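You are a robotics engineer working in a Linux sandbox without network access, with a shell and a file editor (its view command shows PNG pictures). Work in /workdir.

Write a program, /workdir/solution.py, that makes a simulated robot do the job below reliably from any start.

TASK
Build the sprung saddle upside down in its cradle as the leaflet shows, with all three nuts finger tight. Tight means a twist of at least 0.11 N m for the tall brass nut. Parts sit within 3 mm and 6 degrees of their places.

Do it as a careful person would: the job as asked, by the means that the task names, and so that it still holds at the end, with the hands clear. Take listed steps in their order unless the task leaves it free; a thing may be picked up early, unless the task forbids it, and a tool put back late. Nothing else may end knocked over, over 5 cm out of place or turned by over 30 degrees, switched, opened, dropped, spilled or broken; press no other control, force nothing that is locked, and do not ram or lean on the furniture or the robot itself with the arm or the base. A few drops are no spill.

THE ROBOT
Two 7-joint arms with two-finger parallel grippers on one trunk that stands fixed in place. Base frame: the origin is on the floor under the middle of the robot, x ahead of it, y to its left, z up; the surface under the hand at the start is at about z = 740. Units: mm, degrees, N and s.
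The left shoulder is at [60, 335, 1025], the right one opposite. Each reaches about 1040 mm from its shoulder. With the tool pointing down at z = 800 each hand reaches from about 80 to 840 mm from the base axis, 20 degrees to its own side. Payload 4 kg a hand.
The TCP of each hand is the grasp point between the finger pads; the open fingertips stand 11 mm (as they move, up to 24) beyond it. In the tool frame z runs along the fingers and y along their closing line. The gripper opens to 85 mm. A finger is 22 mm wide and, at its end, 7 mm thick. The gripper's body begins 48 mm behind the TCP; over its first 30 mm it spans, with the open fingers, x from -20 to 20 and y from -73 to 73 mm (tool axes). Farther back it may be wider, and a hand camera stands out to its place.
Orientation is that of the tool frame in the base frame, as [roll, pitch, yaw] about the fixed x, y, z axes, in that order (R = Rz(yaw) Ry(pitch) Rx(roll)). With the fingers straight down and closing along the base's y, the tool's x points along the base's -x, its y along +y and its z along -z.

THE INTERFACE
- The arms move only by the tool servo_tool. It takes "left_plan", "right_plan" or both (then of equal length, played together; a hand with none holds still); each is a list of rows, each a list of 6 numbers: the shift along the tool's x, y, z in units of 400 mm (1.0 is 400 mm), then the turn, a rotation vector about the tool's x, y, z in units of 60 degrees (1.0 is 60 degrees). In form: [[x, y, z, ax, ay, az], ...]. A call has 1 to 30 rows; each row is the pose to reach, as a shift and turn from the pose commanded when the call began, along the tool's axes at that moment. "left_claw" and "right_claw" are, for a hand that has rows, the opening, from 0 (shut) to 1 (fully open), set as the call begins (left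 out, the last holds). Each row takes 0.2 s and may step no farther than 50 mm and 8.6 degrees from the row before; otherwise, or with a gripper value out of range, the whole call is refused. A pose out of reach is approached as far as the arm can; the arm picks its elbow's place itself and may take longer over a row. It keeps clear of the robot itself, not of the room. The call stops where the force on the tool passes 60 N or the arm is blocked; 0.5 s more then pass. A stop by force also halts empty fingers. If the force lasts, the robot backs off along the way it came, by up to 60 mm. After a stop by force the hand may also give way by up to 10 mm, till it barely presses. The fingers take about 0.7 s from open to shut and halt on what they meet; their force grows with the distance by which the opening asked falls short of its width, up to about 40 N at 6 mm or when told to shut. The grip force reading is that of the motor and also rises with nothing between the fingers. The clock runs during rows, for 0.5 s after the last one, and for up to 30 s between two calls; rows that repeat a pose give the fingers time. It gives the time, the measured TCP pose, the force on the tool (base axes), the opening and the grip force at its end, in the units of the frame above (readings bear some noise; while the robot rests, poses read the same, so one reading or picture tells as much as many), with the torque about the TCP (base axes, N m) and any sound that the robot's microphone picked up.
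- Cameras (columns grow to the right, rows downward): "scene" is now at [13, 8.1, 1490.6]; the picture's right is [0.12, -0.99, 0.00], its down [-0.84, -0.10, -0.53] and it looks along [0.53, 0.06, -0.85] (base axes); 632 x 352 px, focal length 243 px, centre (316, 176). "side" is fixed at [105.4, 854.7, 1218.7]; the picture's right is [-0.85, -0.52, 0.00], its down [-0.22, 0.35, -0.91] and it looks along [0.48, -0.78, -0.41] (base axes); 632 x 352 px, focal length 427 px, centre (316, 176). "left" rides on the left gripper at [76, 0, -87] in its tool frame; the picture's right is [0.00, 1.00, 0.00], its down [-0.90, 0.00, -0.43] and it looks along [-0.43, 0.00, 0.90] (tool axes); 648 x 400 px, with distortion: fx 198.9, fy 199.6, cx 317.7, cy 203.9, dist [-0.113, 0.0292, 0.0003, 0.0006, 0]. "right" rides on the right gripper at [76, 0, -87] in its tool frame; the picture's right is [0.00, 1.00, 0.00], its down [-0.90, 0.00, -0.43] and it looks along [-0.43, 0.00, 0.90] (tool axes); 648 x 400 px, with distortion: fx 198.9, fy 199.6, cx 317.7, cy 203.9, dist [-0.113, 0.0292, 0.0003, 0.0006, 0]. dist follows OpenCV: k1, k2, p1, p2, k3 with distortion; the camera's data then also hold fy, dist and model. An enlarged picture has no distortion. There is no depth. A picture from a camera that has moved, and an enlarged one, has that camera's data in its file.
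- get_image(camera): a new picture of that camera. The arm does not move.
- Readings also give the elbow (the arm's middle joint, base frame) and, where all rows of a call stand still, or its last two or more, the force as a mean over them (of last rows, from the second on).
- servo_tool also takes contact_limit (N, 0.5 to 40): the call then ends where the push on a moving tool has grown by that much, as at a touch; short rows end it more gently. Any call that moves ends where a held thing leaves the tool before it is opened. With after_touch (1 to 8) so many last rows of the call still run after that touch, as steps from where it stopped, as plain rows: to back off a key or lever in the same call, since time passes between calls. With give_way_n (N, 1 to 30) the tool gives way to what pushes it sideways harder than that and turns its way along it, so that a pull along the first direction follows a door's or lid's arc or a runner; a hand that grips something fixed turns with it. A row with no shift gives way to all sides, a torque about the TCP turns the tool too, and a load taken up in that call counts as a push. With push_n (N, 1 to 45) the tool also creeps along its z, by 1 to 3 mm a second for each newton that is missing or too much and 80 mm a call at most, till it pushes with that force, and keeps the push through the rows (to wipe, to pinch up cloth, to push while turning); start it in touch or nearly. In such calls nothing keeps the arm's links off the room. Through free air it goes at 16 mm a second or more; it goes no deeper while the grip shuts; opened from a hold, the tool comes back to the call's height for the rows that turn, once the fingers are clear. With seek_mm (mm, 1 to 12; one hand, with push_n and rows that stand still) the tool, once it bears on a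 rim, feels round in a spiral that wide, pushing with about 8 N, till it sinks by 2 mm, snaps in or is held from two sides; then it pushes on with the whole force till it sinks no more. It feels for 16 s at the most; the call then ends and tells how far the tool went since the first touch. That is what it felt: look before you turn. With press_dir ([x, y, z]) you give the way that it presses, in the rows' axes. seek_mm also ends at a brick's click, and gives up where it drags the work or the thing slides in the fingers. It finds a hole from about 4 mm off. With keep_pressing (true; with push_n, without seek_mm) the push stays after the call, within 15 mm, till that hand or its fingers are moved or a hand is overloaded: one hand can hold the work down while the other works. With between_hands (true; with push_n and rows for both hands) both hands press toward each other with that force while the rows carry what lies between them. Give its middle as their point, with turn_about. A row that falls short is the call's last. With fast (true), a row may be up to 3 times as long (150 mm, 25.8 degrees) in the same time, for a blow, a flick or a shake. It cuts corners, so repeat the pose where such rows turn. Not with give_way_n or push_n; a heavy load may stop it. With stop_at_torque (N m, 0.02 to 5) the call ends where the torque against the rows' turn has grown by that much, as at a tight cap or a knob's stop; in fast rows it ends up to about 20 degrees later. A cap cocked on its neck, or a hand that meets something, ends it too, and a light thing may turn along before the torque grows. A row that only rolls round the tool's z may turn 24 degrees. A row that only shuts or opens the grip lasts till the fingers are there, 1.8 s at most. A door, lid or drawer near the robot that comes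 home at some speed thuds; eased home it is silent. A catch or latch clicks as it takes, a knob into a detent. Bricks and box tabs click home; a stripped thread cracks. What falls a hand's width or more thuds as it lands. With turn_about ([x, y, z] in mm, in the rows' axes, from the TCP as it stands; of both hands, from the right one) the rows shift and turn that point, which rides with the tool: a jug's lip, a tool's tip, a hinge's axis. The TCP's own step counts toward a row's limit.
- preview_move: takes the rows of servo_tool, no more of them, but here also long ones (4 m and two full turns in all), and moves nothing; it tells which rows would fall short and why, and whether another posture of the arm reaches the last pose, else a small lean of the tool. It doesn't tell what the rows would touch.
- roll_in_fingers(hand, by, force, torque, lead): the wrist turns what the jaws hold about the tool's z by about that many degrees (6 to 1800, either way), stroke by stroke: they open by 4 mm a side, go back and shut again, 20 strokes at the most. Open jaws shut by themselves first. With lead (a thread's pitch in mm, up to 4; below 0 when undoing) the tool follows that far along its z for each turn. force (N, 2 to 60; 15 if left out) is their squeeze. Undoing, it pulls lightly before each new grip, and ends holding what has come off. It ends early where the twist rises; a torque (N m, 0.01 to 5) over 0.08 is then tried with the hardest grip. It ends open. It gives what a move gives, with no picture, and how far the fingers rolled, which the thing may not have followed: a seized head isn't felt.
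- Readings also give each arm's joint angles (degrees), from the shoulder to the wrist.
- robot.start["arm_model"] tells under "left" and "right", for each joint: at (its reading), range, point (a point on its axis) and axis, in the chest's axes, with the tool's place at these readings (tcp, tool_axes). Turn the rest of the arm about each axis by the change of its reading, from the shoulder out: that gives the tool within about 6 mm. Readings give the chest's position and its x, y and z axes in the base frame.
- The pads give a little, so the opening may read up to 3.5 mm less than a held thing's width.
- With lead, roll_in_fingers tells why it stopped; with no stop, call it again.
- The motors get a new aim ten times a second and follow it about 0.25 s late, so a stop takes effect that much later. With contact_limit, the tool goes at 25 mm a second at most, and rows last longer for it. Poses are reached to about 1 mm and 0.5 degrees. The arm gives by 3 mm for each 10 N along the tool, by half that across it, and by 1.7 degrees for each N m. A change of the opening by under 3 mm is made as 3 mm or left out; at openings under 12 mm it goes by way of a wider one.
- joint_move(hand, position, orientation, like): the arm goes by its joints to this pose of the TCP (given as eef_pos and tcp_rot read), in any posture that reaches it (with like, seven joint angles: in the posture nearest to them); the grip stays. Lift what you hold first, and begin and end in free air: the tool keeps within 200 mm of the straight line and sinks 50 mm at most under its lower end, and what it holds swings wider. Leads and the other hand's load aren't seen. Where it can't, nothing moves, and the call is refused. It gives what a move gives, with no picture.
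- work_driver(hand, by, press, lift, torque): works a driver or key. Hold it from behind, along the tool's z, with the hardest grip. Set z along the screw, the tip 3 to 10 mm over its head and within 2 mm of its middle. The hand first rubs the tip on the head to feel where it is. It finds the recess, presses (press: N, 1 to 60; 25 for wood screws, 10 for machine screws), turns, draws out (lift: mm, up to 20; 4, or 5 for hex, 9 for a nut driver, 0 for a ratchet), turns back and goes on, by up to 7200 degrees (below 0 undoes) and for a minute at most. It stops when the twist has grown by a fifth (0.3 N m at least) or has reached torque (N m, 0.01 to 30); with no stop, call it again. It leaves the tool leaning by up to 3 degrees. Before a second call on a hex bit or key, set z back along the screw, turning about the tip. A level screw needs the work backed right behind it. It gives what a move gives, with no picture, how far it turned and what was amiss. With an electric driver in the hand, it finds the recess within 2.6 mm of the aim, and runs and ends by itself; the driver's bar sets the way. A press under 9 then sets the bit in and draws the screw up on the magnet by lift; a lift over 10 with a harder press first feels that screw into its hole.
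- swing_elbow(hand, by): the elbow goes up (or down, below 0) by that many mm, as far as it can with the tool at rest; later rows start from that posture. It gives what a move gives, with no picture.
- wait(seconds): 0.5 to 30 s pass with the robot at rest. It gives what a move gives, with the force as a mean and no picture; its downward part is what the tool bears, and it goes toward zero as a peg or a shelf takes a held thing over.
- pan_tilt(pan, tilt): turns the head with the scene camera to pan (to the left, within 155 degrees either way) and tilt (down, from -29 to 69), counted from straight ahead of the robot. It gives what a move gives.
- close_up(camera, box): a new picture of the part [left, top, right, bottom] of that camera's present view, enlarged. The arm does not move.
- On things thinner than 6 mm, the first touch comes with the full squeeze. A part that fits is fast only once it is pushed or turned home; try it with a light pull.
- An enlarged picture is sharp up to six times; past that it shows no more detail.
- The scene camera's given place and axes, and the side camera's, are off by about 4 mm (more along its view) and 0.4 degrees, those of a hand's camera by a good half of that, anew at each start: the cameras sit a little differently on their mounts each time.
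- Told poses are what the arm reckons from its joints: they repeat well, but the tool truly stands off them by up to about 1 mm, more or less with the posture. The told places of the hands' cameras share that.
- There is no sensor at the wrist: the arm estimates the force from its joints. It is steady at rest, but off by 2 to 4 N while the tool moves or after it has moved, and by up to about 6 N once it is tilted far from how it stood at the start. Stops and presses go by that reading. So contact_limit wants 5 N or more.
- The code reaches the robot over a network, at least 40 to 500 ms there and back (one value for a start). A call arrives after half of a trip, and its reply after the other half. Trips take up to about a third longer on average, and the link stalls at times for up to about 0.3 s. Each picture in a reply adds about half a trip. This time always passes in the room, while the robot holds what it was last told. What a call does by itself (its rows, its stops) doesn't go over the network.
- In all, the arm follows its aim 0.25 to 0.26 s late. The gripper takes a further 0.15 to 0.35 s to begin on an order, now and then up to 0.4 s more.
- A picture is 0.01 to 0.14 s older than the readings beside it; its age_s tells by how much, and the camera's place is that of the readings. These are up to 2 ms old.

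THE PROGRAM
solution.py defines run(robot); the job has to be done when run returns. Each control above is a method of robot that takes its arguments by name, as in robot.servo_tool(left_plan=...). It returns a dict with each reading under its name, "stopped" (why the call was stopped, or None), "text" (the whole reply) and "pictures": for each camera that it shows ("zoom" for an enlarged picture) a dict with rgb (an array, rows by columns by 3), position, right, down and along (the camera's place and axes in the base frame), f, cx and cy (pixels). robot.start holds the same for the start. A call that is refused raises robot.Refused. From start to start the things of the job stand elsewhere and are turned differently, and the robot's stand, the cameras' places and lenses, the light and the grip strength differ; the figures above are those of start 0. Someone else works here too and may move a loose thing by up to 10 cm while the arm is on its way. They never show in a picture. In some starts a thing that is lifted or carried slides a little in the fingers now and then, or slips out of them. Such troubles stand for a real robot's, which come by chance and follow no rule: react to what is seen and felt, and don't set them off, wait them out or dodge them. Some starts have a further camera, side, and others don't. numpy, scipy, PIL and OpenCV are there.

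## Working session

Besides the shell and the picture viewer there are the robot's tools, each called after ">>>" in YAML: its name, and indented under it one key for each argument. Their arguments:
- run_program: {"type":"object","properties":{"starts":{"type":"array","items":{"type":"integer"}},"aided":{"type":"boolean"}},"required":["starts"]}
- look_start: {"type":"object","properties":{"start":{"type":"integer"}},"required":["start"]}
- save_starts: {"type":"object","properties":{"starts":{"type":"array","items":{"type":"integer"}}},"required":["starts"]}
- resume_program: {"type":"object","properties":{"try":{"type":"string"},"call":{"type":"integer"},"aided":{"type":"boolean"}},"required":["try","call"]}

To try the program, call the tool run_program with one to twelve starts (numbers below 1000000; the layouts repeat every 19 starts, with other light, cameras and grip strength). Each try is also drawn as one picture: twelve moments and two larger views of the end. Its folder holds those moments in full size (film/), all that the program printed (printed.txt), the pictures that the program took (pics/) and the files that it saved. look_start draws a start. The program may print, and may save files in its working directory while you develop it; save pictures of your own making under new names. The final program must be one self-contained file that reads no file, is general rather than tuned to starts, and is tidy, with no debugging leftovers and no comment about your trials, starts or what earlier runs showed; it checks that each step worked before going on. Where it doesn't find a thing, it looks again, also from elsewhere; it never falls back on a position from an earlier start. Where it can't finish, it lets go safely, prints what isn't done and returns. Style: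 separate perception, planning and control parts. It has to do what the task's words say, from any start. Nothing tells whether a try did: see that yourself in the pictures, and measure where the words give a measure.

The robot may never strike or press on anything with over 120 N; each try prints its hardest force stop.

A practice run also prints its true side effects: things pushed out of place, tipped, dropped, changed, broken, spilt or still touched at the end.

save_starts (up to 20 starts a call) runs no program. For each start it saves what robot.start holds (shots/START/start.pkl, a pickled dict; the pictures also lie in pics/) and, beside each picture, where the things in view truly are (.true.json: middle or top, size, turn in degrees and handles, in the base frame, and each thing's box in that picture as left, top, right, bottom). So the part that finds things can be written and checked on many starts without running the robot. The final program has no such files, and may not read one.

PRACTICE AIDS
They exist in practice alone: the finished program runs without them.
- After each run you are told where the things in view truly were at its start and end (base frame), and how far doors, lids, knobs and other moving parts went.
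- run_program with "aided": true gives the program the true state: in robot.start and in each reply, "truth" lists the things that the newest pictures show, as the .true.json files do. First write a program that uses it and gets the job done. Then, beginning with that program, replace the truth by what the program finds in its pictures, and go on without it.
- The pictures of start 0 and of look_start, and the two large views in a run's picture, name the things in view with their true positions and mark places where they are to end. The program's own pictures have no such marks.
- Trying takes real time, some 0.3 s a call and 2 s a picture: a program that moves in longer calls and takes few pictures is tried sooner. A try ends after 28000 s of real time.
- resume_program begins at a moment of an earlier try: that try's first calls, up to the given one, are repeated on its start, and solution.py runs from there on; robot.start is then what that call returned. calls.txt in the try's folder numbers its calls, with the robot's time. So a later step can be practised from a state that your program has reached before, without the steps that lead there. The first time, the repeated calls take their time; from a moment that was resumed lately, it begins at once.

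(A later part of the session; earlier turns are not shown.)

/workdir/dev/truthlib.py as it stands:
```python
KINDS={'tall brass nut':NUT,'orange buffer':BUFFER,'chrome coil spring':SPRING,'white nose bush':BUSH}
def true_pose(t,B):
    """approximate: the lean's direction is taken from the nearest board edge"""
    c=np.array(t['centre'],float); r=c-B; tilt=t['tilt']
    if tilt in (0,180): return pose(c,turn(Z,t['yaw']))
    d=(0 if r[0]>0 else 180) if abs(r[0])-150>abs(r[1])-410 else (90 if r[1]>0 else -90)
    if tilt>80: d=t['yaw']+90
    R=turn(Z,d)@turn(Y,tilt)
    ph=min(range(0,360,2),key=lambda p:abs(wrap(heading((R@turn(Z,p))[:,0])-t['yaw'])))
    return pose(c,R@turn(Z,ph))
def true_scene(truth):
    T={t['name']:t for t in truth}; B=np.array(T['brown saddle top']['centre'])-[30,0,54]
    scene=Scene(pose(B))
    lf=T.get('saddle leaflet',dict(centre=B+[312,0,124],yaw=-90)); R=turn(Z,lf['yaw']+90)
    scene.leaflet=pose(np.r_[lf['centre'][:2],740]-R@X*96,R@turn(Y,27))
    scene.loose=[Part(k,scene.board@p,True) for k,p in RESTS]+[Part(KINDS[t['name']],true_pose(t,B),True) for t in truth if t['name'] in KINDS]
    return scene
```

```bash
cd /workdir; cat src/e_plan.py src/g_control.py
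```

```text
# ======================================================================================
# Planning: what an arm can reach, and what the gripper must keep clear of
# ======================================================================================

SHOULDERS = {"left": np.array([60.0, 335.0, 1025.0]), "right": np.array([60.0, -335.0, 1025.0])}
UPPER_ARM, FOREARM, WRIST_TO_TCP = 421.0, 314.5, 310.0
PARKED_JOINTS = [0, 0, 0, 90, 0, 90, 0]
POINTING_DOWN = np.diag([1.0, -1.0, -1.0])


def attitude(yaw, pitch=0.0):
    """The tool pointing down with its camera toward yaw; pitch leans the wrist toward the camera."""
    return turn(Z, yaw) @ turn(Y, pitch) @ POINTING_DOWN


def parking(side):
    """Where a hand waits, out of the way of the other one and of the head's view."""
    place = np.array([370, math.copysign(410, SHOULDERS[side][1]), 1130])
    return pose(place, attitude(heading(place - SHOULDERS[side])))


def wrist_of(tool):
    return tool[:3, 3] - WRIST_TO_TCP * tool[:3, 2]


def backed(tool, distance):
    return shifted(tool, -distance * tool[:3, 2])


def signed_angle(a, b, axis):
    return math.degrees(math.atan2(np.cross(a, b) @ axis, a @ b))


def posture(side, tool):
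    """With the elbow up: shoulder-to-wrist distance, forearm roll, wrist bend and wrist roll."""
    to_wrist = wrist_of(tool) - SHOULDERS[side]
    reach = np.linalg.norm(to_wrist)
    across = unit(np.cross(Z, to_wrist))
    cosine = (UPPER_ARM ** 2 + reach ** 2 - FOREARM ** 2) / (2 * UPPER_ARM * reach)
    elbow = turn(across, -math.degrees(math.acos(min(1.0, cosine)))) @ unit(to_wrist) * UPPER_ARM
    forearm = unit(to_wrist - elbow)
    hinge = unit(np.cross(forearm, tool[:3, 2]))
    return (reach, signed_angle(across, hinge, forearm), angle(forearm, tool[:3, 2]),
            signed_angle(hinge, -tool[:3, 1], -tool[:3, 2]))


def strain(side, tool):
    """How near a pose is to the arm's limits: 0 is easy, infinity is out of reach."""
    reach, forearm_roll, bend, roll = posture(side, tool)
    across = heading(wrist_of(tool) - SHOULDERS[side]) * (1 if side == "right" else -1)
    if not (262 < reach < 724 and 10 < bend < 110 and abs(forearm_roll) < 100 and abs(roll) < 150 and across < 66):
        return math.inf
    return (max(0, across - 45) / 8 + max(0, reach - 680) / 15 + max(0, 300 - reach) / 20 + max(0, 22 - bend) / 10 + max(0, bend - 95) / 10
            + max(0, abs(roll) - 100) / 30 + abs(roll) / 400 + max(0, abs(forearm_roll) - 50) / 40)


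def lean_and_yaw(side, tool, roll=0.0):
    """Splits an attitude into a lean and a yaw, the yaw counted on from the given wrist roll."""
    lean = swing(-Z, tool[:3, 2])
    outward = heading(wrist_of(tool) - SHOULDERS[side])
    return turn_vector(lean), outward + roll + wrap(heading(lean.T @ tool[:3, 0]) - outward - roll)


def straight_path(side, start, end, stride, roll=0.0):
    """Poses a row apart from start to end; the tool turns the way that its wrist allows."""
    (lean_a, yaw_a), (lean_b, yaw_b) = lean_and_yaw(side, start, roll), lean_and_yaw(side, end)
    if abs(wrap(yaw_b - yaw_a)) < 20 and abs(roll) < 150:
        yaw_b = yaw_a + wrap(yaw_b - yaw_a)
    shift = end[:3, 3] - start[:3, 3]
    rows = max(1, math.ceil(np.linalg.norm(shift) / stride),
               math.ceil(math.hypot(yaw_b - yaw_a, np.linalg.norm(lean_b - lean_a)) / 8))
    return [pose(start[:3, 3] + share * shift,
                 turn(lean_a + share * (lean_b - lean_a)) @ attitude(yaw_a + share * (yaw_b - yaw_a)))
            for share in np.arange(1, rows + 1) / rows]


def path_through(side, waypoints, stride, roll=0.0):
    poses = waypoints[:1]
    for waypoint in waypoints[1:]:
        poses += straight_path(side, poses[-1], waypoint, stride, roll)
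        roll = 0.0
    return poses[1:]


@functools.cache
def gripper_shape(opening):
    solids = fingers(opening) + HOUSING
    return solids, np.vstack([edge_points(fingers(opening), 6), edge_points(HOUSING, 15)])


class Obstacles:
    """Tells how near the gripper comes to the bodies of a scene."""

    def __init__(self, scene, without=None):
        self.bodies = bodies = scene.bodies(without)
        self.shunned = scene.shunned
        rims = [carry(body.at, edge_points(body.solids, 5)) for body in bodies]
        self.points = np.vstack(rims)
        self.owners = np.repeat(np.arange(len(rims)), [len(rim) for rim in rims])
        self.lows, self.highs = np.array([rim.min(0) for rim in rims]), np.array([rim.max(0) for rim in rims])
        self.margins = np.array([body.margin for body in bodies])

    def gaps(self, tool, opening, horizon, load=None):
        """The room left to each body beyond its margin, counted up to the horizon."""
        solids, points = gripper_shape(round(opening))
        points = carry(tool, points if load is None else np.vstack([points, load]))
        gaps = self.margins + horizon
        lows, highs = self.lows - gaps[:, None], self.highs + gaps[:, None]
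        near = (lows < points.max(0)).all(1) & (highs > points.min(0)).all(1)
        for k in np.flatnonzero(near):
            inside = points[((points > lows[k]) & (points < highs[k])).all(1)]
            if len(inside):
                gaps[k] = min(gaps[k], self.bodies[k].distance(inside).min())
        local = carry(inverse(tool), self.points)
        close = (np.abs(local - (20, 0, -150)) < np.array([80, 75, 180]) + horizon + 15).all(1) & near[self.owners]
        if close.any():
            np.minimum.at(gaps, self.owners[close], Body(solids).distance(local[close]))
        return gaps - self.margins

    def crowding(self, tool, opening, horizon=8.0):
        """0 if all bodies are beyond the horizon, infinity if one is too near."""
        gaps = self.gaps(tool, opening, horizon)
        return math.inf if gaps.min() < 0 or self.shuns(tool) else float((1 - gaps / horizon).sum())

    def shuns(self, tool):
        return any(np.linalg.norm(at[:2, 3] - tool[:2, 3]) < 45 and np.trace(at[:3, :3].T @ tool[:3, :3]) > 2.9
                   for at in self.shunned)


def plan_route(side, start, end, roll, opening, load, scene, obstacles):
    """Waypoints that take the gripper and its load from start to end, or None."""
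    comfort = 25.0
    allowed = np.minimum(obstacles.gaps(start, opening, comfort, load), obstacles.gaps(end, opening, comfort, load))
    routes = [[end]]
    floor = scene.board[2, 3]
    for height in (110, 165, 220, 300):
        a, b = (shifted(tool, Z * max(0, floor + height - tool[2, 3])) for tool in (start, end))
        routes.append([a, b, end])
        for hub_x in (60, -40):
            hubs = []
            for tool in (a, b):
                x, y, z = carry(inverse(scene.board), tool[:3, 3])
                place = carry(scene.board, (min(x, hub_x), y, z))
                hubs.append(pose(place, attitude(lean_and_yaw(side, tool)[1])))
            routes.append([a, *hubs, b, end])
    for waypoints in routes:
        poses = path_through(side, [start, *waypoints], 20.0, roll)
        reaches = [posture(side, tool)[0] for tool in poses]
        if max(reaches) < 730 and min(reaches) > 255 and all(
                (obstacles.gaps(tool, opening, comfort, load) > allowed - 1).all() for tool in poses):
            return waypoints
    return None


def viewpoint(camera, target, distance, yaw, pitch, ahead, aside=0.0):
    """The tool pose from which its camera sees target so many degrees ahead (to the fingers) and aside."""
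    rotation = attitude(yaw, pitch)
    ray = rotation @ unit([-math.tan(math.radians(ahead)), math.tan(math.radians(aside)), 1])
    return pose(target - distance * ray - rotation @ camera[:3, 3], rotation)


def plan_views(side, camera, target, distance, directions, obstacles, yaws=range(-120, 121, 30)):
    """Tool poses of one attitude that see the target in these (ahead, aside) directions, and their cost."""
    outward = heading(target - SHOULDERS[side])
    options = []
    for yaw, pitch in itertools.product(yaws, (0, -12, 12, -25, 25)):
        tools = [viewpoint(camera, target, distance, outward + yaw, pitch, *direction) for direction in directions]
        options.append((np.mean([strain(side, tool) for tool in tools]) + abs(pitch) / 10, tools))
    for cost, tools in sorted(options, key=lambda option: option[0]):
        if cost < math.inf and all(obstacles.gaps(tool, 60, 20).min() >= 19 and not obstacles.shuns(tool) for tool in tools):
            return cost, tools
    return math.inf, None


# ======================================================================================
# Planning: how to take a part and where to put it
# ======================================================================================

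APPROACH = 55.0
STEEPEST_LEAN = 52.0


@dataclass
class Transfer:
    """A way to move a part: the tool's poses as it takes the part and as it lets go."""
    side: str
    pick: np.ndarray
    opening: float
    put: np.ndarray
    drop: float     # how far the part falls when it is let go
    cost: float


def grasp(kind, pitch, bite, slide):
    """The tool's pose in the frame of a part that it holds."""
    rotation = attitude(0, pitch)
    return pose(kind.grip - rotation @ (slide, 0, fingertip(kind.width) - bite), rotation)


def grip_frames(part, any_turn):
    """The part's frame, turned about its z to each way that the pads may close on it, with a cost."""
    kind = part.kind
    ends = [part.at, part.at @ pose(rotation=turn(Y, 180))] if kind.two_ended else [part.at]
    for end in (end for end in ends if end[2, 2] > -0.2):
        level = heading(-end[2, :2]) if end[2, 2] < 0.995 else 0.0
        spins = [(spin, 0.0) for spin in kind.flats or ()]
        if not kind.flats or any_turn and not kind.keyed:
            spins += [(level + spin, 1.5 * bool(kind.flats)) for spin in range(0, 360, 15)]
        for spin, cost in spins:
            frame = end @ pose(rotation=turn(Z, spin))
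            if abs(frame[2, 1]) < 0.4:
                yield frame, spin, cost + 3 * abs(frame[2, 1])


def pick_options(part, sides, pitches, any_turn):
    """(cost, side, spin, pitch, bite, slide, tool) for all grasps within reach, cheapest first."""
    kind, options = part.kind, []
    slides = (0,) if kind is NUT and not any_turn else (0, 3.5, -3.5, 7, -7)
    for (frame, spin, cost), pitch in itertools.product(grip_frames(part, any_turn), pitches):
        tool = frame @ grasp(kind, pitch, kind.bites[0], 0)
        lean = angle(tool[:3, 2], -Z)
        for side, fee in sides.items():
            effort = cost + fee + max(strain(side, tool), strain(side, backed(tool, APPROACH))) if lean <= STEEPEST_LEAN else math.inf
            if effort < math.inf:
                effort += abs(pitch) / (25 if any_turn else 5) + (lean / 40) ** 2
                options += [(effort + rank + abs(slide) / (6 if any_turn else 2), side, spin, pitch, bite, slide,
                             frame @ grasp(kind, pitch, bite, slide))
                            for rank, bite in enumerate(kind.bites) for slide in slides]
    return sorted(options, key=lambda option: option[0])


def plan_transfer(part, sides, pitches, any_turn, places, obstacles):
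    """The best way to take a part to one of the places; places(side, spin, pitch) lists
    (cost, the part's frame there, how far it must be lifted on the way), cheapest first."""
    kind = part.kind

    @functools.cache
    def best_put(side, spin, pitch, bite, slide):
        best = math.inf, None, 0
        for cost, place in places(side, spin, pitch)[:24]:
            if cost >= best[0]:
                break
            for drop in (0, 2, 4, 6):
                tool = shifted(place @ grasp(kind, pitch, bite, slide), Z * drop)
                crowding = obstacles.crowding(tool, kind.width)
                if crowding < math.inf:
                    total = cost + drop / 2 + crowding + obstacles.crowding(tool, kind.width + 10)
                    best = min(best, (total, tool, drop), key=lambda option: option[0])
                    break
        return best

    best, tried = None, 0
    for cost, side, spin, pitch, bite, slide, tool in pick_options(part, sides, pitches, any_turn):
        if best and (cost >= best.cost or tried > 40):
            break
        if not places(side, spin * kind.keyed, pitch) or obstacles.crowding(tool, kind.width) == math.inf:
            continue
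        room, opening = min((max(obstacles.crowding(backed(tool, back), kind.width + play) for back in (0, 25, APPROACH))
                             + 10 / play, kind.width + play) for play in (14, 8))
        if room < math.inf:
            put_cost, put, drop = best_put(side, spin * kind.keyed, pitch, bite, slide)
            tried += put_cost < math.inf
            if cost + room + put_cost < (best.cost if best else math.inf):
                best = Transfer(side, tool, opening, put, drop, cost + room + put_cost)
    return best


def headroom(step):
    """How far over its place a part is clear of its studs."""
    return STUD_TIPS[step.studs[0], 2] - step.place[2, 3] - (0 if step.kind is FRAME else step.kind.low)


def lookout(tool, step):
    """From over its place, where the hand goes to see the studs past the part."""
    aside = {FRAME: 25 * X, BRACKET: 25 * Y}.get(step.kind, (step.kind.width / 2 + 18) * X)
    return shifted(tool, 12 * Z - tool[:3, :3] @ aside * (1, 1, 0))


def raised_clear(tool, opening, load, obstacles):
    """The pose, raised as far as it takes to have room round the gripper and its load."""
    while obstacles.gaps(tool, opening, 8, load).min() < 4:
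        tool = shifted(tool, 4 * Z)
    return tool


def plan_fitting(scene, part, step, sides):
    """A way to take the part straight to its place on the saddle, or None."""
    kind, goal = part.kind, scene.board @ step.place
    if kind is NUT:
        goal = shifted(goal, Z * (headroom(step) - 2))

    @functools.cache
    def places(side, spin, pitch):
        found = []
        for yaw in [spin] if kind.keyed else range(0, 360, 15):
            frame = goal @ pose(rotation=turn(Z, yaw))
            tool = frame @ grasp(kind, pitch, kind.bites[0], 0)
            over = shifted(tool, Z * (2 if kind is NUT else headroom(step)))
            found.append((max(strain(side, at) for at in (tool, shifted(over, 12 * Z), lookout(over, step))), frame))
        return sorted((place for place in found if place[0] < math.inf), key=lambda place: place[0])

    pitches = (0,) if kind is NUT else (0, 10, -10, 20, -20, 30, -30)
    return plan_transfer(part, sides, pitches, False, places, Obstacles(scene, part))


def free_spots(scene, part, step):
    """Clear spots on the board from which an arm can take a part to its place, with a cost."""
    bodies = scene.bodies(without=part)[2:]
    over = scene.board @ step.place
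    spots = []
    for x, y in itertools.product(range(-110, 111, 44), range(-370, 371, 37)):
        point = carry(scene.board, (x, y, 0))
        room = min(body.distance(point[None] + 12 * Z)[0] for body in bodies)
        onward = min(sum(strain(side, pose(at + height * Z, attitude(heading(at - SHOULDERS[side]))))
                         for at, height in ((point, 20), (point, 90), (over[:3, 3], headroom(step) + 45)))
                     for side in SHOULDERS)
        if room > part.kind.width / 2 + 25 and onward < math.inf:
            spots.append((onward + 40 / room + np.linalg.norm(point - part.at[:3, 3]) / 500, point))
    return sorted(spots, key=lambda spot: spot[0])


def plan_standing(scene, part, step, sides):
    """A way to stand the part upright on a clear spot of the board, or None."""
    kind, spots = part.kind, free_spots(scene, part, step)[:20]

    @functools.cache
    def reachable(side, lean):
        found = []
        for (cost, point), yaw in itertools.product(spots, range(0, 360, 30)):
            tool = pose(point + 20 * Z, attitude(yaw, lean))
            found.append((cost + max(strain(side, tool), strain(side, shifted(tool, 50 * Z))), point, yaw))
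        return sorted((spot for spot in found if spot[0] < math.inf), key=lambda spot: spot[0])[:12]

    @functools.cache
    def places(side, spin, pitch):
        found = []
        for topple in (0, 12, 24):
            lean = pitch - math.copysign(topple, pitch)
            if topple <= abs(pitch) and abs(lean) <= STEEPEST_LEAN:
                for cost, point, yaw in reachable(side, lean):
                    rotation = turn(Z, yaw) @ turn(Y, lean - pitch)
                    found.append((cost + topple / 6 + (lean / 40) ** 2, pose(point + Z * kind.depth(rotation), rotation)))
        return sorted(found, key=lambda place: place[0])

    pitches = [sign * pitch for pitch in (0, 12, 24, 36, 45, 52, 64, 76) for sign in (1, -1)][1:]
    return plan_transfer(part, sides, pitches, True, places, Obstacles(scene, part))
# ======================================================================================
# Control: the arms, their grippers and the cameras
# ======================================================================================


class Hitch(Exception):
    """A move or a check did not go as planned; the step can be tried again, though not at this tool pose."""

    def __init__(self, message, tool=None):
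        super().__init__(message)
        self.tool = tool


class Stuck(Exception):
    """Trying again would not help."""


class Rig:
    """The robot with its newest readings."""

    def __init__(self, robot):
        self.robot, self.readings = robot, dict(robot.start)
        self.arms = {side: Arm(self, side) for side in ("right", "left")}
        self.head = Head(self)

    def call(self, control, **arguments):
        try:
            reply = getattr(self.robot, control)(**arguments)
        except self.robot.Refused as refusal:
            raise Hitch(f"{control} was refused: {refusal}") from refusal
        self.readings.update(reply)
        return reply

    def close_up(self, camera, at, target, radius):
        """An enlarged picture, from a camera at this pose, of at least so many mm around the target."""
        lens = self.robot.start["pictures"][camera]
        local = carry(inverse(at), target)
        flat = local[:2] / local[2]
        k1, k2 = lens.get("dist", (0, 0))[:2]
        square = flat @ flat
        pixel = lens["f"] * flat * (1 + k1 * square + k2 * square ** 2) + [lens["cx"], lens["cy"]]
        full = np.array(lens["rgb"].shape[1::-1], float)
        size = full * np.clip(2 * radius * lens["f"] * math.sqrt(1 + square) / local[2] / full[1], 1 / 6, 0.8)
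        corner = np.clip(pixel - size / 2, 0, full - size)
        reply = self.call("close_up", camera=camera, box=[*map(float, corner), *map(float, corner + size)])
        return reply["pictures"]["zoom"]


class Head:
    """The camera on the head."""

    def __init__(self, rig):
        self.rig, self.mount = rig, pose()
        self.told = told_pose(rig.robot.start["pictures"]["scene"])

    def turn_to(self, pan, tilt):
        """Turns the head and gives its whole view."""
        self.rig.call("pan_tilt", pan=pan, tilt=tilt)
        picture = self.rig.call("get_image", camera="scene")["pictures"]["scene"]
        self.told = told_pose(picture)
        return View(picture, self.told, self.mount)

    def look(self, target, radius):
        picture = self.rig.close_up("scene", self.told @ self.mount, target, radius)
        return View(picture, told_pose(picture), self.mount)


class Arm:
    """One arm with its gripper and camera."""

    def __init__(self, rig, side):
        self.rig, self.side = rig, side
        self.mount = inverse(self.at) @ told_pose(rig.robot.start["pictures"][side])
        self.aim = self.at      # the commanded pose, from which rows are counted

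    def reading(self, name):
        return np.array(self.rig.readings[f"{self.side}_{name}"], float)

    @property
    def at(self):
        return pose(self.reading("eef_pos"),
                    Rotation.from_euler("xyz", self.reading("tcp_rot"), degrees=True).as_matrix())

    @property
    def opening(self):
        return float(self.reading("grip_width"))

    @property
    def roll(self):
        return self.reading("joint angles")[6] * (1 if self.side == "right" else -1)

    def look(self, target, radius):
        picture = self.rig.close_up(self.side, self.at @ self.mount, target, radius)
        return View(picture, self.at, self.mount, [Body(fingers(self.opening + 0.5), self.at)])

    def follow(self, poses, opening=None, **options):
        """Plays poses as rows; gives the reason if the arm was stopped."""
        if opening is not None:
            options[f"{self.side}_claw"] = float(np.clip(opening / FULL_OPENING, 0, 1))
        for first in range(0, len(poses), 21):
            batch = poses[first:first + 21]
            steps = [inverse(self.aim) @ at for at in batch]
            rows = [[*map(float, step[:3, 3] / 400), *map(float, turn_vector(step[:3, :3]) / 60)] for step in steps]
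            stopped = self.rig.call("servo_tool", **{f"{self.side}_plan": rows}, **options)["stopped"]
            self.aim = self.at if stopped else batch[-1]
            if stopped:
                return stopped
        return None

    def move(self, target, stride, **options):
        """Moves straight to a pose near by; gives the reason if the arm was stopped."""
        step = inverse(self.aim) @ target
        rows = math.ceil(max(np.linalg.norm(step[:3, 3]) / stride, np.linalg.norm(turn_vector(step[:3, :3])) / 6, 1))
        return self.follow([blend(self.aim, target, min(1, row / rows)) for row in range(1, rows + 2)], **options)

    def arrive(self, stopped):
        """Ends a move through free air, where the readings also correct what is believed of the aim."""
        if stopped:
            raise Hitch(f"the {self.side} arm stopped: {stopped}")
        self.aim = blend(self.aim, self.at, 0.35 if self.error(self.aim) < 1.5 else 1.0)

    def glide(self, target, stride=15.0):
        self.arrive(self.move(target, stride))

    def fly(self, waypoints, stride=40.0, opening=None):
        poses = path_through(self.side, [self.aim, *waypoints], stride, self.roll)
        self.arrive(self.follow(poses + poses[-1:], opening))
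        self.raise_elbow()

    def work(self, control, **arguments):
        """Runs a control in which the arm finds its own way."""
        reply = self.rig.call(control, **arguments)
        self.aim = self.at
        return reply

    def unwind(self):
        """Rises clear of everything and goes to the parking pose by the joints, the elbow over the shoulder."""
        home = parking(self.side)
        self.move(shifted(self.aim, Z * max(0, home[2, 3] - 20 - self.at[2, 3])), 40)
        self.work("joint_move", hand=self.side, position=home[:3, 3].tolist(), like=PARKED_JOINTS,
                  orientation=Rotation.from_matrix(home[:3, :3]).as_euler("xyz", degrees=True).tolist())

    def seek(self):
        """Feels round with the held part, pressing down lightly, until it sinks."""
        self.work("servo_tool", **{f"{self.side}_plan": [[0.0] * 6] * 2}, push_n=8, seek_mm=3,
                  press_dir=[*map(float, -self.at[2, :3])])

    def error(self, target):
        """How far the tool is off a pose, in mm; a degree counts as 2 mm."""
        off = inverse(target) @ self.at
        return max(np.linalg.norm(off[:3, 3]), 2 * np.linalg.norm(turn_vector(off[:3, :3])))

    def settle(self, target, tolerance):
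        """Comes down on a pose anew until the tool stands on it."""
        for _ in range(3):
            if self.error(target) < tolerance:
                return
            self.glide(backed(target, 4))
            self.glide(target)
        if self.error(target) > 2.5:
            raise Hitch(f"the {self.side} arm does not get to its aim", target)

    def set_opening(self, opening):
        self.follow([self.aim] * 2, opening)
        for _ in range(3):
            before = self.opening
            self.rig.call("wait", seconds=0.5)
            if abs(self.opening - before) < 0.4:
                break

    def raise_elbow(self):
        to_wrist = unit(wrist_of(self.at) - SHOULDERS[self.side])
        elbow = self.reading("elbow") - SHOULDERS[self.side]
        if angle(np.cross(to_wrist, elbow), np.cross(to_wrist, Z)) > 18:
            self.rig.call("swing_elbow", hand=self.side, by=200)
```

```bash
cd /workdir; cat dev/trace.py dev/lib.py dev/pics.py dev/build.py
```

```text
# ---- dev only: tracing
import pickle,traceback,sys,time as _time
np.set_printoptions(precision=2,suppress=True,linewidth=200)
LOG=[]; RIG=[]; ELB=[]
def now(): return '%6.1f'%RIG[0].readings['time'] if RIG else ''
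def sh(T): return np.r_[T[:3,3],turn_vector(T[:3,:3])]
def keep(tag,v,**kw):
    LOG.append(dict(tag=tag,t=now(),pic=dict(rgb=cv2.imencode('.jpg',v.rgb,[1,97,cv2.IMWRITE_JPEG_SAMPLING_FACTOR,cv2.IMWRITE_JPEG_SAMPLING_FACTOR_444])[1],f=v.f,cx=v.centre[0]+.5,cy=v.centre[1]+.5),carrier=v.carrier,mount=v.mount,**({'opening':v.opening} if hasattr(v,'opening') else {}),**kw))
    return len(LOG)-1
def truth_of(kind,p):
    T=[t for t in RIG[0].readings.get('truth',[]) if kind.name.split()[-1] in t['name'] and (kind is not SPRING or 'coil' in t['name'])]
    if not T: return ''
    t=min(T,key=lambda t:np.linalg.norm(np.array(t['centre'])-p)); return f"| true {np.array(t['centre'])-p} tilt {t['tilt']}"
def after(owner,name):
    def deco(fn):
        old=owner[name] if isinstance(owner,dict) else getattr(owner,name)
        def new(*a,**k):
            r=old(*a,**k); fn(r,*a,**k); return r
        owner.__setitem__(name,new) if isinstance(owner,dict) else setattr(owner,name,new)
    return deco
def before(owner,name):
    def deco(fn):
        old=getattr(owner,name)
        def new(*a,**k):
            fn(*a,**k); return old(*a,**k)
        setattr(owner,name,new)
    return deco
G=globals(); SC=[]
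def rel(p): return (np.array(p)-SC[0].board[:3,3]).round(0)
def snap(s): return dict(board=s.board,leaflet=s.leaflet,loose=[(p.kind.name,p.at,p.located) for p in s.loose],fitted=[(p.kind.name,p.at) for p in s.fitted])
@after(Rig,'__init__')
def _(r,self,robot): RIG.append(self)
@after(Scene,'__init__')
def _(r,self,board): SC[:]=[self]
@after(Arm,'look')
def _(v,self,*a): v.opening=self.opening
@after(Rig,'call')
def _(r,self,control,**k):
    for side in ('left','right'):
        if side+'_elbow' in r: ELB.append((r['time'],side,control,*r[side+'_elbow'],*r[side+'_eef_pos'],*r[side+'_joint angles']))
    odd=[l for l in r['text'].split('\n') if 'leant' in l or 'sound' in l or 'thud' in l]
    if odd: print(now(),'   !!',control,odd,'elbows',r.get('left_elbow'),r.get('right_elbow'))
    if r.get('stopped') or control in('roll_in_fingers','joint_move','swing_elbow') or 'seek_mm' in k:
        side=k.get('hand') or ('left' if 'left_plan' in k else 'right')
        print(now(),'   *',control,{a:b for a,b in k.items() if 'plan' not in a and 'press' not in a},'->',r.get('stopped'),rel(r[side+'_eef_pos']) if SC else '','z',r[side+'_eef_pos'][2],'F',r[side+'_ft_force'],'w',r[side+'_grip_width'],[l for l in r['text'].split('\n') if not l.startswith(('left','right','chest','head','time','truth'))][:4] if control!='servo_tool' or 'seek_mm' in k else '')
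for _n in ('find_board','find_leaflet'):
    after(G,_n)(lambda f,v,*a,_n=_n: print(now(),_n,'%.2f'%f.score,sh(f.at),'#',keep(_n,v,at=f.at)))
@after(G,'find_pads')
def _(r,v,o): print(now(),'pads %.2f'%r[1],'#',keep('pads',v))
@after(G,'find_saddle')
def _(r,V,*a): print(now(),'saddle %.2f'%r[1].score,sh(r[1].at),'#',[keep('saddle',v,at=r[1].at) for v in V])
@after(G,'find_board_again')
def _(f,v,b,fr): print(now(),'board_again %.2f'%f.score,sh(inverse(b)@f.at),'#',keep('board',v,at=f.at))
_spot=spot_parts
def spot_parts(V,s):
    n=len(s.loose); st=snap(s); _spot(V,s)
    print(now(),'spot',' '.join(f'{p.kind.name.split()[-1]}{rel(p.at[:3,3])}' for p in s.loose[n:]),'#',[keep('spot',v,scene=st) for v in V][0])
@after(G,'locate')
def _(f,V,s,part,reach): print(now(),'  locate',part.kind.name,'%.2f'%f.score,rel(f.at[:3,3]),'moved',f.at[:3,3]-part.at[:3,3],'tilt %.0f'%angle(f.at[:3,2],Z),'colour',[round(float(colour_share(v,s,Body(part.kind.hull or part.kind.solids,f.at),part.kind.colour)),2) for v in V],truth_of(part.kind,f.at[:3,3]),'#',[keep('locate',v,kind=part.kind.name,at=f.at,guess=part.at,scene=snap(s)) for v in V][0])
@after(G,'find_again')
def _(f,v,part,o): print(now(),'  again %.2f'%f.score,f.at[:3,3]-part.at[:3,3],truth_of(part.kind,f.at[:3,3]),'#',keep('again',v,kind=part.kind.name,at=f.at,guess=part.at))
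@after(G,'find_held')
def _(f,v,kind,e,along): print(now(),'  held %.2f'%f.score,(f.at[:3,3]-e[:3,3])@v.carrier[:3,:3],turn_vector(f.at[:3,:3]@e[:3,:3].T)@v.carrier[:3,:3],'w',v.opening,truth_of(kind,f.at[:3,3]),'#',keep('held',v,kind=kind.name,at=f.at,guess=e))
@after(G,'find_studs')
def _(f,V,b,studs,o): print(now(),'  studs %.2f'%f.score,sh(inverse(b)@f.at)[[0,1,5]],'#',[keep('stud',v,studs=studs,at=f.at) for v in V][0])
@after(G,'find_fitted')
def _(f,v,kind,place,h,o): print(now(),'  fitted',kind.name,'%.2f'%f.score,f.at[:3,3]-place[:3,3],truth_of(kind,place[:3,3]),'#',keep('fitted',v,kind=kind.name,at=f.at,guess=place,scene=snap(SC[0])))
for _n in ('plan_fitting','plan_standing'):
    after(G,_n)(lambda p,s,part,step,fees,_n=_n: print(now(),'--',_n,step,rel(part.at[:3,3]),p and f'{p.side} cost {p.cost:.1f} lean {angle(p.pick[:3,2],-Z):.0f}/{angle(p.put[:3,2],-Z):.0f} drop {p.drop} to {rel(p.put[:3,3])}'))
@after(Fitter,'lower')
def _(r,self,hold,end,*a): print(now(),'  lowered',hold.arm.at[:3,3]-end[:3,3],hold.arm.reading('ft_force'))
@before(Builder,'recover')
def _(self,step,h): print(now(),'HITCH',step,h,rel(self.pilot.working.at[:3,3]),'w',self.pilot.working.opening)
@after(Builder,'recover')
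def _(r,self,step,h): print(now(),'TRUTH',[(rel(t['centre']).tolist(),t['tilt'],t['yaw']) for t in self.pilot.rig.readings.get('truth',[]) if step.kind.name.split()[-1] in t['name'] and (step.kind is not SPRING or 'coil' in t['name'])])
@after(Scout,'track_board')
def _(r,self): print(now(),'TRUTH ALL',[(t['name'].split()[-1],rel(t['centre']).astype(int).tolist(),t['tilt']) for t in self.rig.readings.get('truth',[])])
_run=run
def run(robot):
    t=_time.time()
    try: _run(robot)
    except Exception: traceback.print_exc(file=sys.stdout)
    print(now(),'END real %.0f'%(_time.time()-t))
    pickle.dump(ELB,open('elb.pkl','wb')); pickle.dump(LOG,open('log.pkl','wb'))
import glob,pickle,sys,time
for _f in sorted(glob.glob('/workdir/src/[a-y]_*.py')): exec(compile(open(_f).read(),_f,'exec'))
np.set_printoptions(precision=2,suppress=True,linewidth=160)
def overlay(view, bodies, step=1.0, crop=None, scale=1, others=(), gamma=0.8):
    im=np.ascontiguousarray((255*(view.rgb[:,:,::-1]/255.)**gamma).astype(np.uint8)); o=np.zeros(2)
    if crop is not None:
        P,r=crop; c=view.pixels(np.array(P,float)); r=r/view.mm_per_pixel(np.array(P,float))
        scale=scale/(2*r); o=c-r
        M=np.array([[scale,0,-o[0]*scale],[0,scale,-o[1]*scale]]); n=int(round(2*r*scale))
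        im=cv2.warpAffine(im,M,(n,n),flags=cv2.INTER_CUBIC)
    elif scale!=1: im=cv2.warpAffine(im,np.array([[scale,0,0],[0,scale,0.]]),(int(im.shape[1]*scale),int(im.shape[0]*scale)),flags=cv2.INTER_CUBIC)
    for k,b in enumerate(bodies):
        _,px,_=view.outline(b,step,others)
        for p in (px-o)*scale: cv2.circle(im,(int(p[0]*16),int(p[1]*16)),10,[(255,0,255),(255,255,0),(0,255,0)][k%3],-1,cv2.LINE_AA,4)
    return im
def sheet(ims,cols,out='/workdir/dev/m1.png',labels=None):
    h=max(i.shape[0] for i in ims); w=max(i.shape[1] for i in ims); rows=(len(ims)+cols-1)//cols
    M=np.zeros((rows*h,cols*w,3),np.uint8)
    for k,i in enumerate(ims):
        M[k//cols*h:k//cols*h+i.shape[0],k%cols*w:k%cols*w+i.shape[1]]=i
        if labels: cv2.putText(M,str(labels[k]),(k%cols*w+3,k//cols*h+14),0,0.45,(0,255,255),1)
    cv2.imwrite(out,M)
def show(T): return np.round(T[:3,3],2), np.round(turn_vector(T[:3,:3]),2)
def plane(view, O, U, V, ur, vr, s=4., grid=10, gamma=.7):
    us=np.arange(ur[0],ur[1],1/s); vs=np.arange(vr[0],vr[1],1/s)
    uu,vv=np.meshgrid(us,vs)
    P=np.array(O,float)+uu[...,None]*np.array(U,float)+vv[...,None]*np.array(V,float)
    px=view.pixels(P).astype(np.float32)
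    im=cv2.remap((255*(view.rgb[:,:,::-1]/255.)**gamma).astype(np.uint8),px,None,cv2.INTER_CUBIC)
    if grid:
        o=im.copy()
        for u in range(int(np.ceil(ur[0]/grid))*grid,int(ur[1]),grid):
            x=int((u-ur[0])*s); cv2.line(o,(x,0),(x,o.shape[0]),(0,255,255),1)
        for v in range(int(np.ceil(vr[0]/grid))*grid,int(vr[1]),grid):
            y=int((v-vr[0])*s); cv2.line(o,(0,y),(o.shape[1],y),(0,255,255),1)
        im=cv2.addWeighted(im,.8,o,.2,0)
        for u in range(int(np.ceil(ur[0]/grid/2))*grid*2,int(ur[1]),grid*2): cv2.putText(im,str(u),(int((u-ur[0])*s),10),0,.35,(0,0,255))
        for v in range(int(np.ceil(vr[0]/grid/2))*grid*2,int(vr[1]),grid*2): cv2.putText(im,str(v),(0,int((v-vr[0])*s)),0,.35,(0,0,255))
    return im
def fit_dims(views, make, p0, sig, reaches=(3,3,2,2,1,1,.7,.7,.5,.5), step=0.7, others=()):
    """make(params dict)->list of Body. Fits params by moving edge samples (nearest neighbour correspondence)."""
    keys=[k for k in sig]; p=dict(p0)
    from scipy.spatial import cKDTree
    for reach in reaches:
        A=[];b=[];W=[]
        for v in views:
            for bi,body in enumerate(make(p)):
                pts,off,sl,w=edge_equations(v,body,step,reach,others)
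                if not len(pts): continue
                def allpts(B):
                    e=carry(inverse(B.at),v.eye); ed=[x for s in B.solids for x in s.edges(e,step)]
                    return carry(B.at,np.vstack([x[0] for x in ed]))
                base=allpts(body); idx=cKDTree(base).query(pts)[1]; J=[]
                for k in keys:
                    for h in (1e-4,-1e-4):
                        q=dict(p); q[k]+=h; n=allpts(make(q)[bi])
                        if len(n)==len(base): break
                    J.append(((n-base)[idx]*sl).sum(1)/h if len(n)==len(base) else np.zeros(len(idx)))
                A.append(np.array(J).T); b.append(off); W.append(w)
        A=np.vstack(A); b=np.concatenate(b); W=np.concatenate(W)
        S=np.diag([1/sig[k]**2 for k in keys]); d=np.array([p[k]-p0[k] for k in keys])
        x=np.linalg.solve(A.T@(A*W[:,None])/.09+S,A.T@(b*W)/.09-S@d)
        for k,dx in zip(keys,x): p[k]+=dx
    print('score',np.sqrt(W).mean(),{k:round(float(p[k]),2) for k in keys})
    return p
def logs(pattern='00[67]_start*'):
    for f in sorted(glob.glob(f'/workdir/runs/{pattern}/log.pkl')):
        D=pickle.load(open(f,'rb')); D['name']=f.split('/')[-2]; yield D
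CIT=pose((75.75,0,-86.5),turn(Y,-25.47)@turn(Z,90))
def handview(e,mount=None):
    v=View(e['pic'],e['tool'],CIT@(pose() if mount is None else mount),[Body(fingers(e['opening']+.5),e['tool'])]); return v
def headview(e,mount=None): return View(e['pic'],told_pose(e['pic']),pose() if mount is None else mount)
exec(open('/workdir/dev/truthlib.py').read())
def layout(s):
    import json
    seen={}
    for f in glob.glob(f'/workdir/shots/{s}/pics/*.true.json'):
        for t in json.load(open(f))['things']: seen[(t['name'],tuple(t['centre']))]=t
    return list(seen.values())
def unjpg(p): return dict(p,rgb=cv2.imdecode(p['rgb'],1)) if p['rgb'].ndim<3 else p
def logview(e): return View(unjpg(e['pic']),e['carrier'],e['mount'],[Body(fingers(e['opening']+.5),e['carrier'])] if 'opening' in e else [])
BYNAME={k.name:k for k in (SEAT,CAP,BUFFER,BUSH,SPRING,NUT,FRAME,BRACKET)}
def logsheet(run,tags=None,cols=4,scale=.5,sel=slice(None),out='/workdir/dev/m1.png'):
    L=[e for e in pickle.load(open(f'/workdir/runs/{run}/log.pkl','rb')) if tags is None or e['tag'] in tags][sel]; ims=[]
    for e in L:
        v=logview(e); b=[Body(BYNAME[e['kind']].solids,e['at'])] if 'kind' in e else [Body([s for k in e['studs'] for s in stud_end(*STUD_TIPS[k])],e['at'])] if 'studs' in e else []
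        ims.append(overlay(v,b,step=5*v.mm_per_pixel(b[0].at[:3,3])/scale if b else 1,scale=scale))
    sheet(ims,cols,out,labels=[e['tag'] for e in L])

def load(run):
    return pickle.load(open(glob.glob(f'/workdir/runs/{run}*/log.pkl')[0],'rb'))
def unsnap(d):
    s=Scene(d['board']); s.leaflet=d['leaflet']; s.loose=[Part(BYNAME[k],at,l) for k,at,l in d['loose']]; s.fitted=[Part(BYNAME[k],at,True) for k,at in d['fitted']]; return s
def pics(run,idx,cols=3,scale=.66,marks=True,out='/workdir/dev/m1.png'):
    L=load(run); ims=[]
    for i in idx:
        e=L[i]; v=logview(e); b=[Body(BYNAME[e['kind']].solids,e['at'])] if 'kind' in e else [Body([s for k in e['studs'] for s in stud_end(*STUD_TIPS[k])],e['at'])] if 'studs' in e else []
        ims.append(overlay(v,b if marks else [],step=7*v.mm_per_pixel(b[0].at[:3,3])/scale if b else 1,scale=scale))
    sheet(ims,cols,out,labels=[f"{i} {L[i]['tag']} {L[i]['t']}" for i in idx])
exec(open('/workdir/dev/lib.py').read())
a=sys.argv[1:]; marks='-n' not in a; a=[x for x in a if x!='-n']; idx=[int(x) for x in a[1:]]
pics(a[0],idx,cols=2 if len(idx)<=4 else 3 if len(idx)<=9 else 4,scale=1 if len(idx)<=4 else .66 if len(idx)<=9 else .5,marks=marks)
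import glob,sys
s='\n\n'.join(open(f).read() for f in sorted(glob.glob('/workdir/src/[a-y]_*.py')))
for extra in sys.argv[1:]: s+='\n\n'+open(extra).read()
open('/workdir/solution.py','w').write(s)
compile(s,'solution.py','exec')
```

```bash
cd /workdir; grep -n '!!' runs/020_start*/printed.txt | cut -c1-260 | head -30; echo; grep -n 'HITCH' runs/020_start{1,2,3,7,19,6}/printed.txt | cut -c1-220
```

```text
runs/020_start0/printed.txt:181: 946.0    !! servo_tool ['heard: thud'] elbows [63.0, 335.2, 1446.3] [269.0, -204.2, 1367.9]
runs/020_start19/printed.txt:86: 380.6    !! servo_tool ['heard: thud'] elbows [65.8, 334.9, 1446.0] [280.8, -223.0, 1367.0]

runs/020_start7/printed.txt:133: 837.1 HITCH nut on the near rear stud the fingers did not close on the nut [ -42. -468.   17.] w 0.0
runs/020_start19/printed.txt:89: 380.6 HITCH nose bush on the nose stud the right arm stopped: stopped in row 16 (right hand): the held thing left the tool; the commanded pose is now the measured one [  75. -262.  164.] 
runs/020_start19/printed.txt:103: 426.2 HITCH nose bush on the nose stud the right arm stopped: stopped in row 6 (right hand): the held thing left the tool; the commanded pose is now the measured one [  21. -360.  165.] 
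runs/020_start6/printed.txt:161:1202.7 HITCH nut on the nose stud the nut does not get tight on its seat [ 31.  98. 143.] w 22.1
runs/020_start6/printed.txt:174:1241.8 HITCH nut on the nose stud the left arm stopped: stopped in row 15 (left hand): the force on the tool passed its limit at 73 N (the readings are from after the stop); the commanded 
runs/020_start6/printed.txt:185:1285.9 HITCH nut on the nose stud the left camera does not make out the saddle [ 36. -13. 203.] w 50.0
runs/020_start6/printed.txt:200:1342.2 HITCH nut on the nose stud the fingers cannot get at the nut [-90. 222. 140.] w 50.0
```

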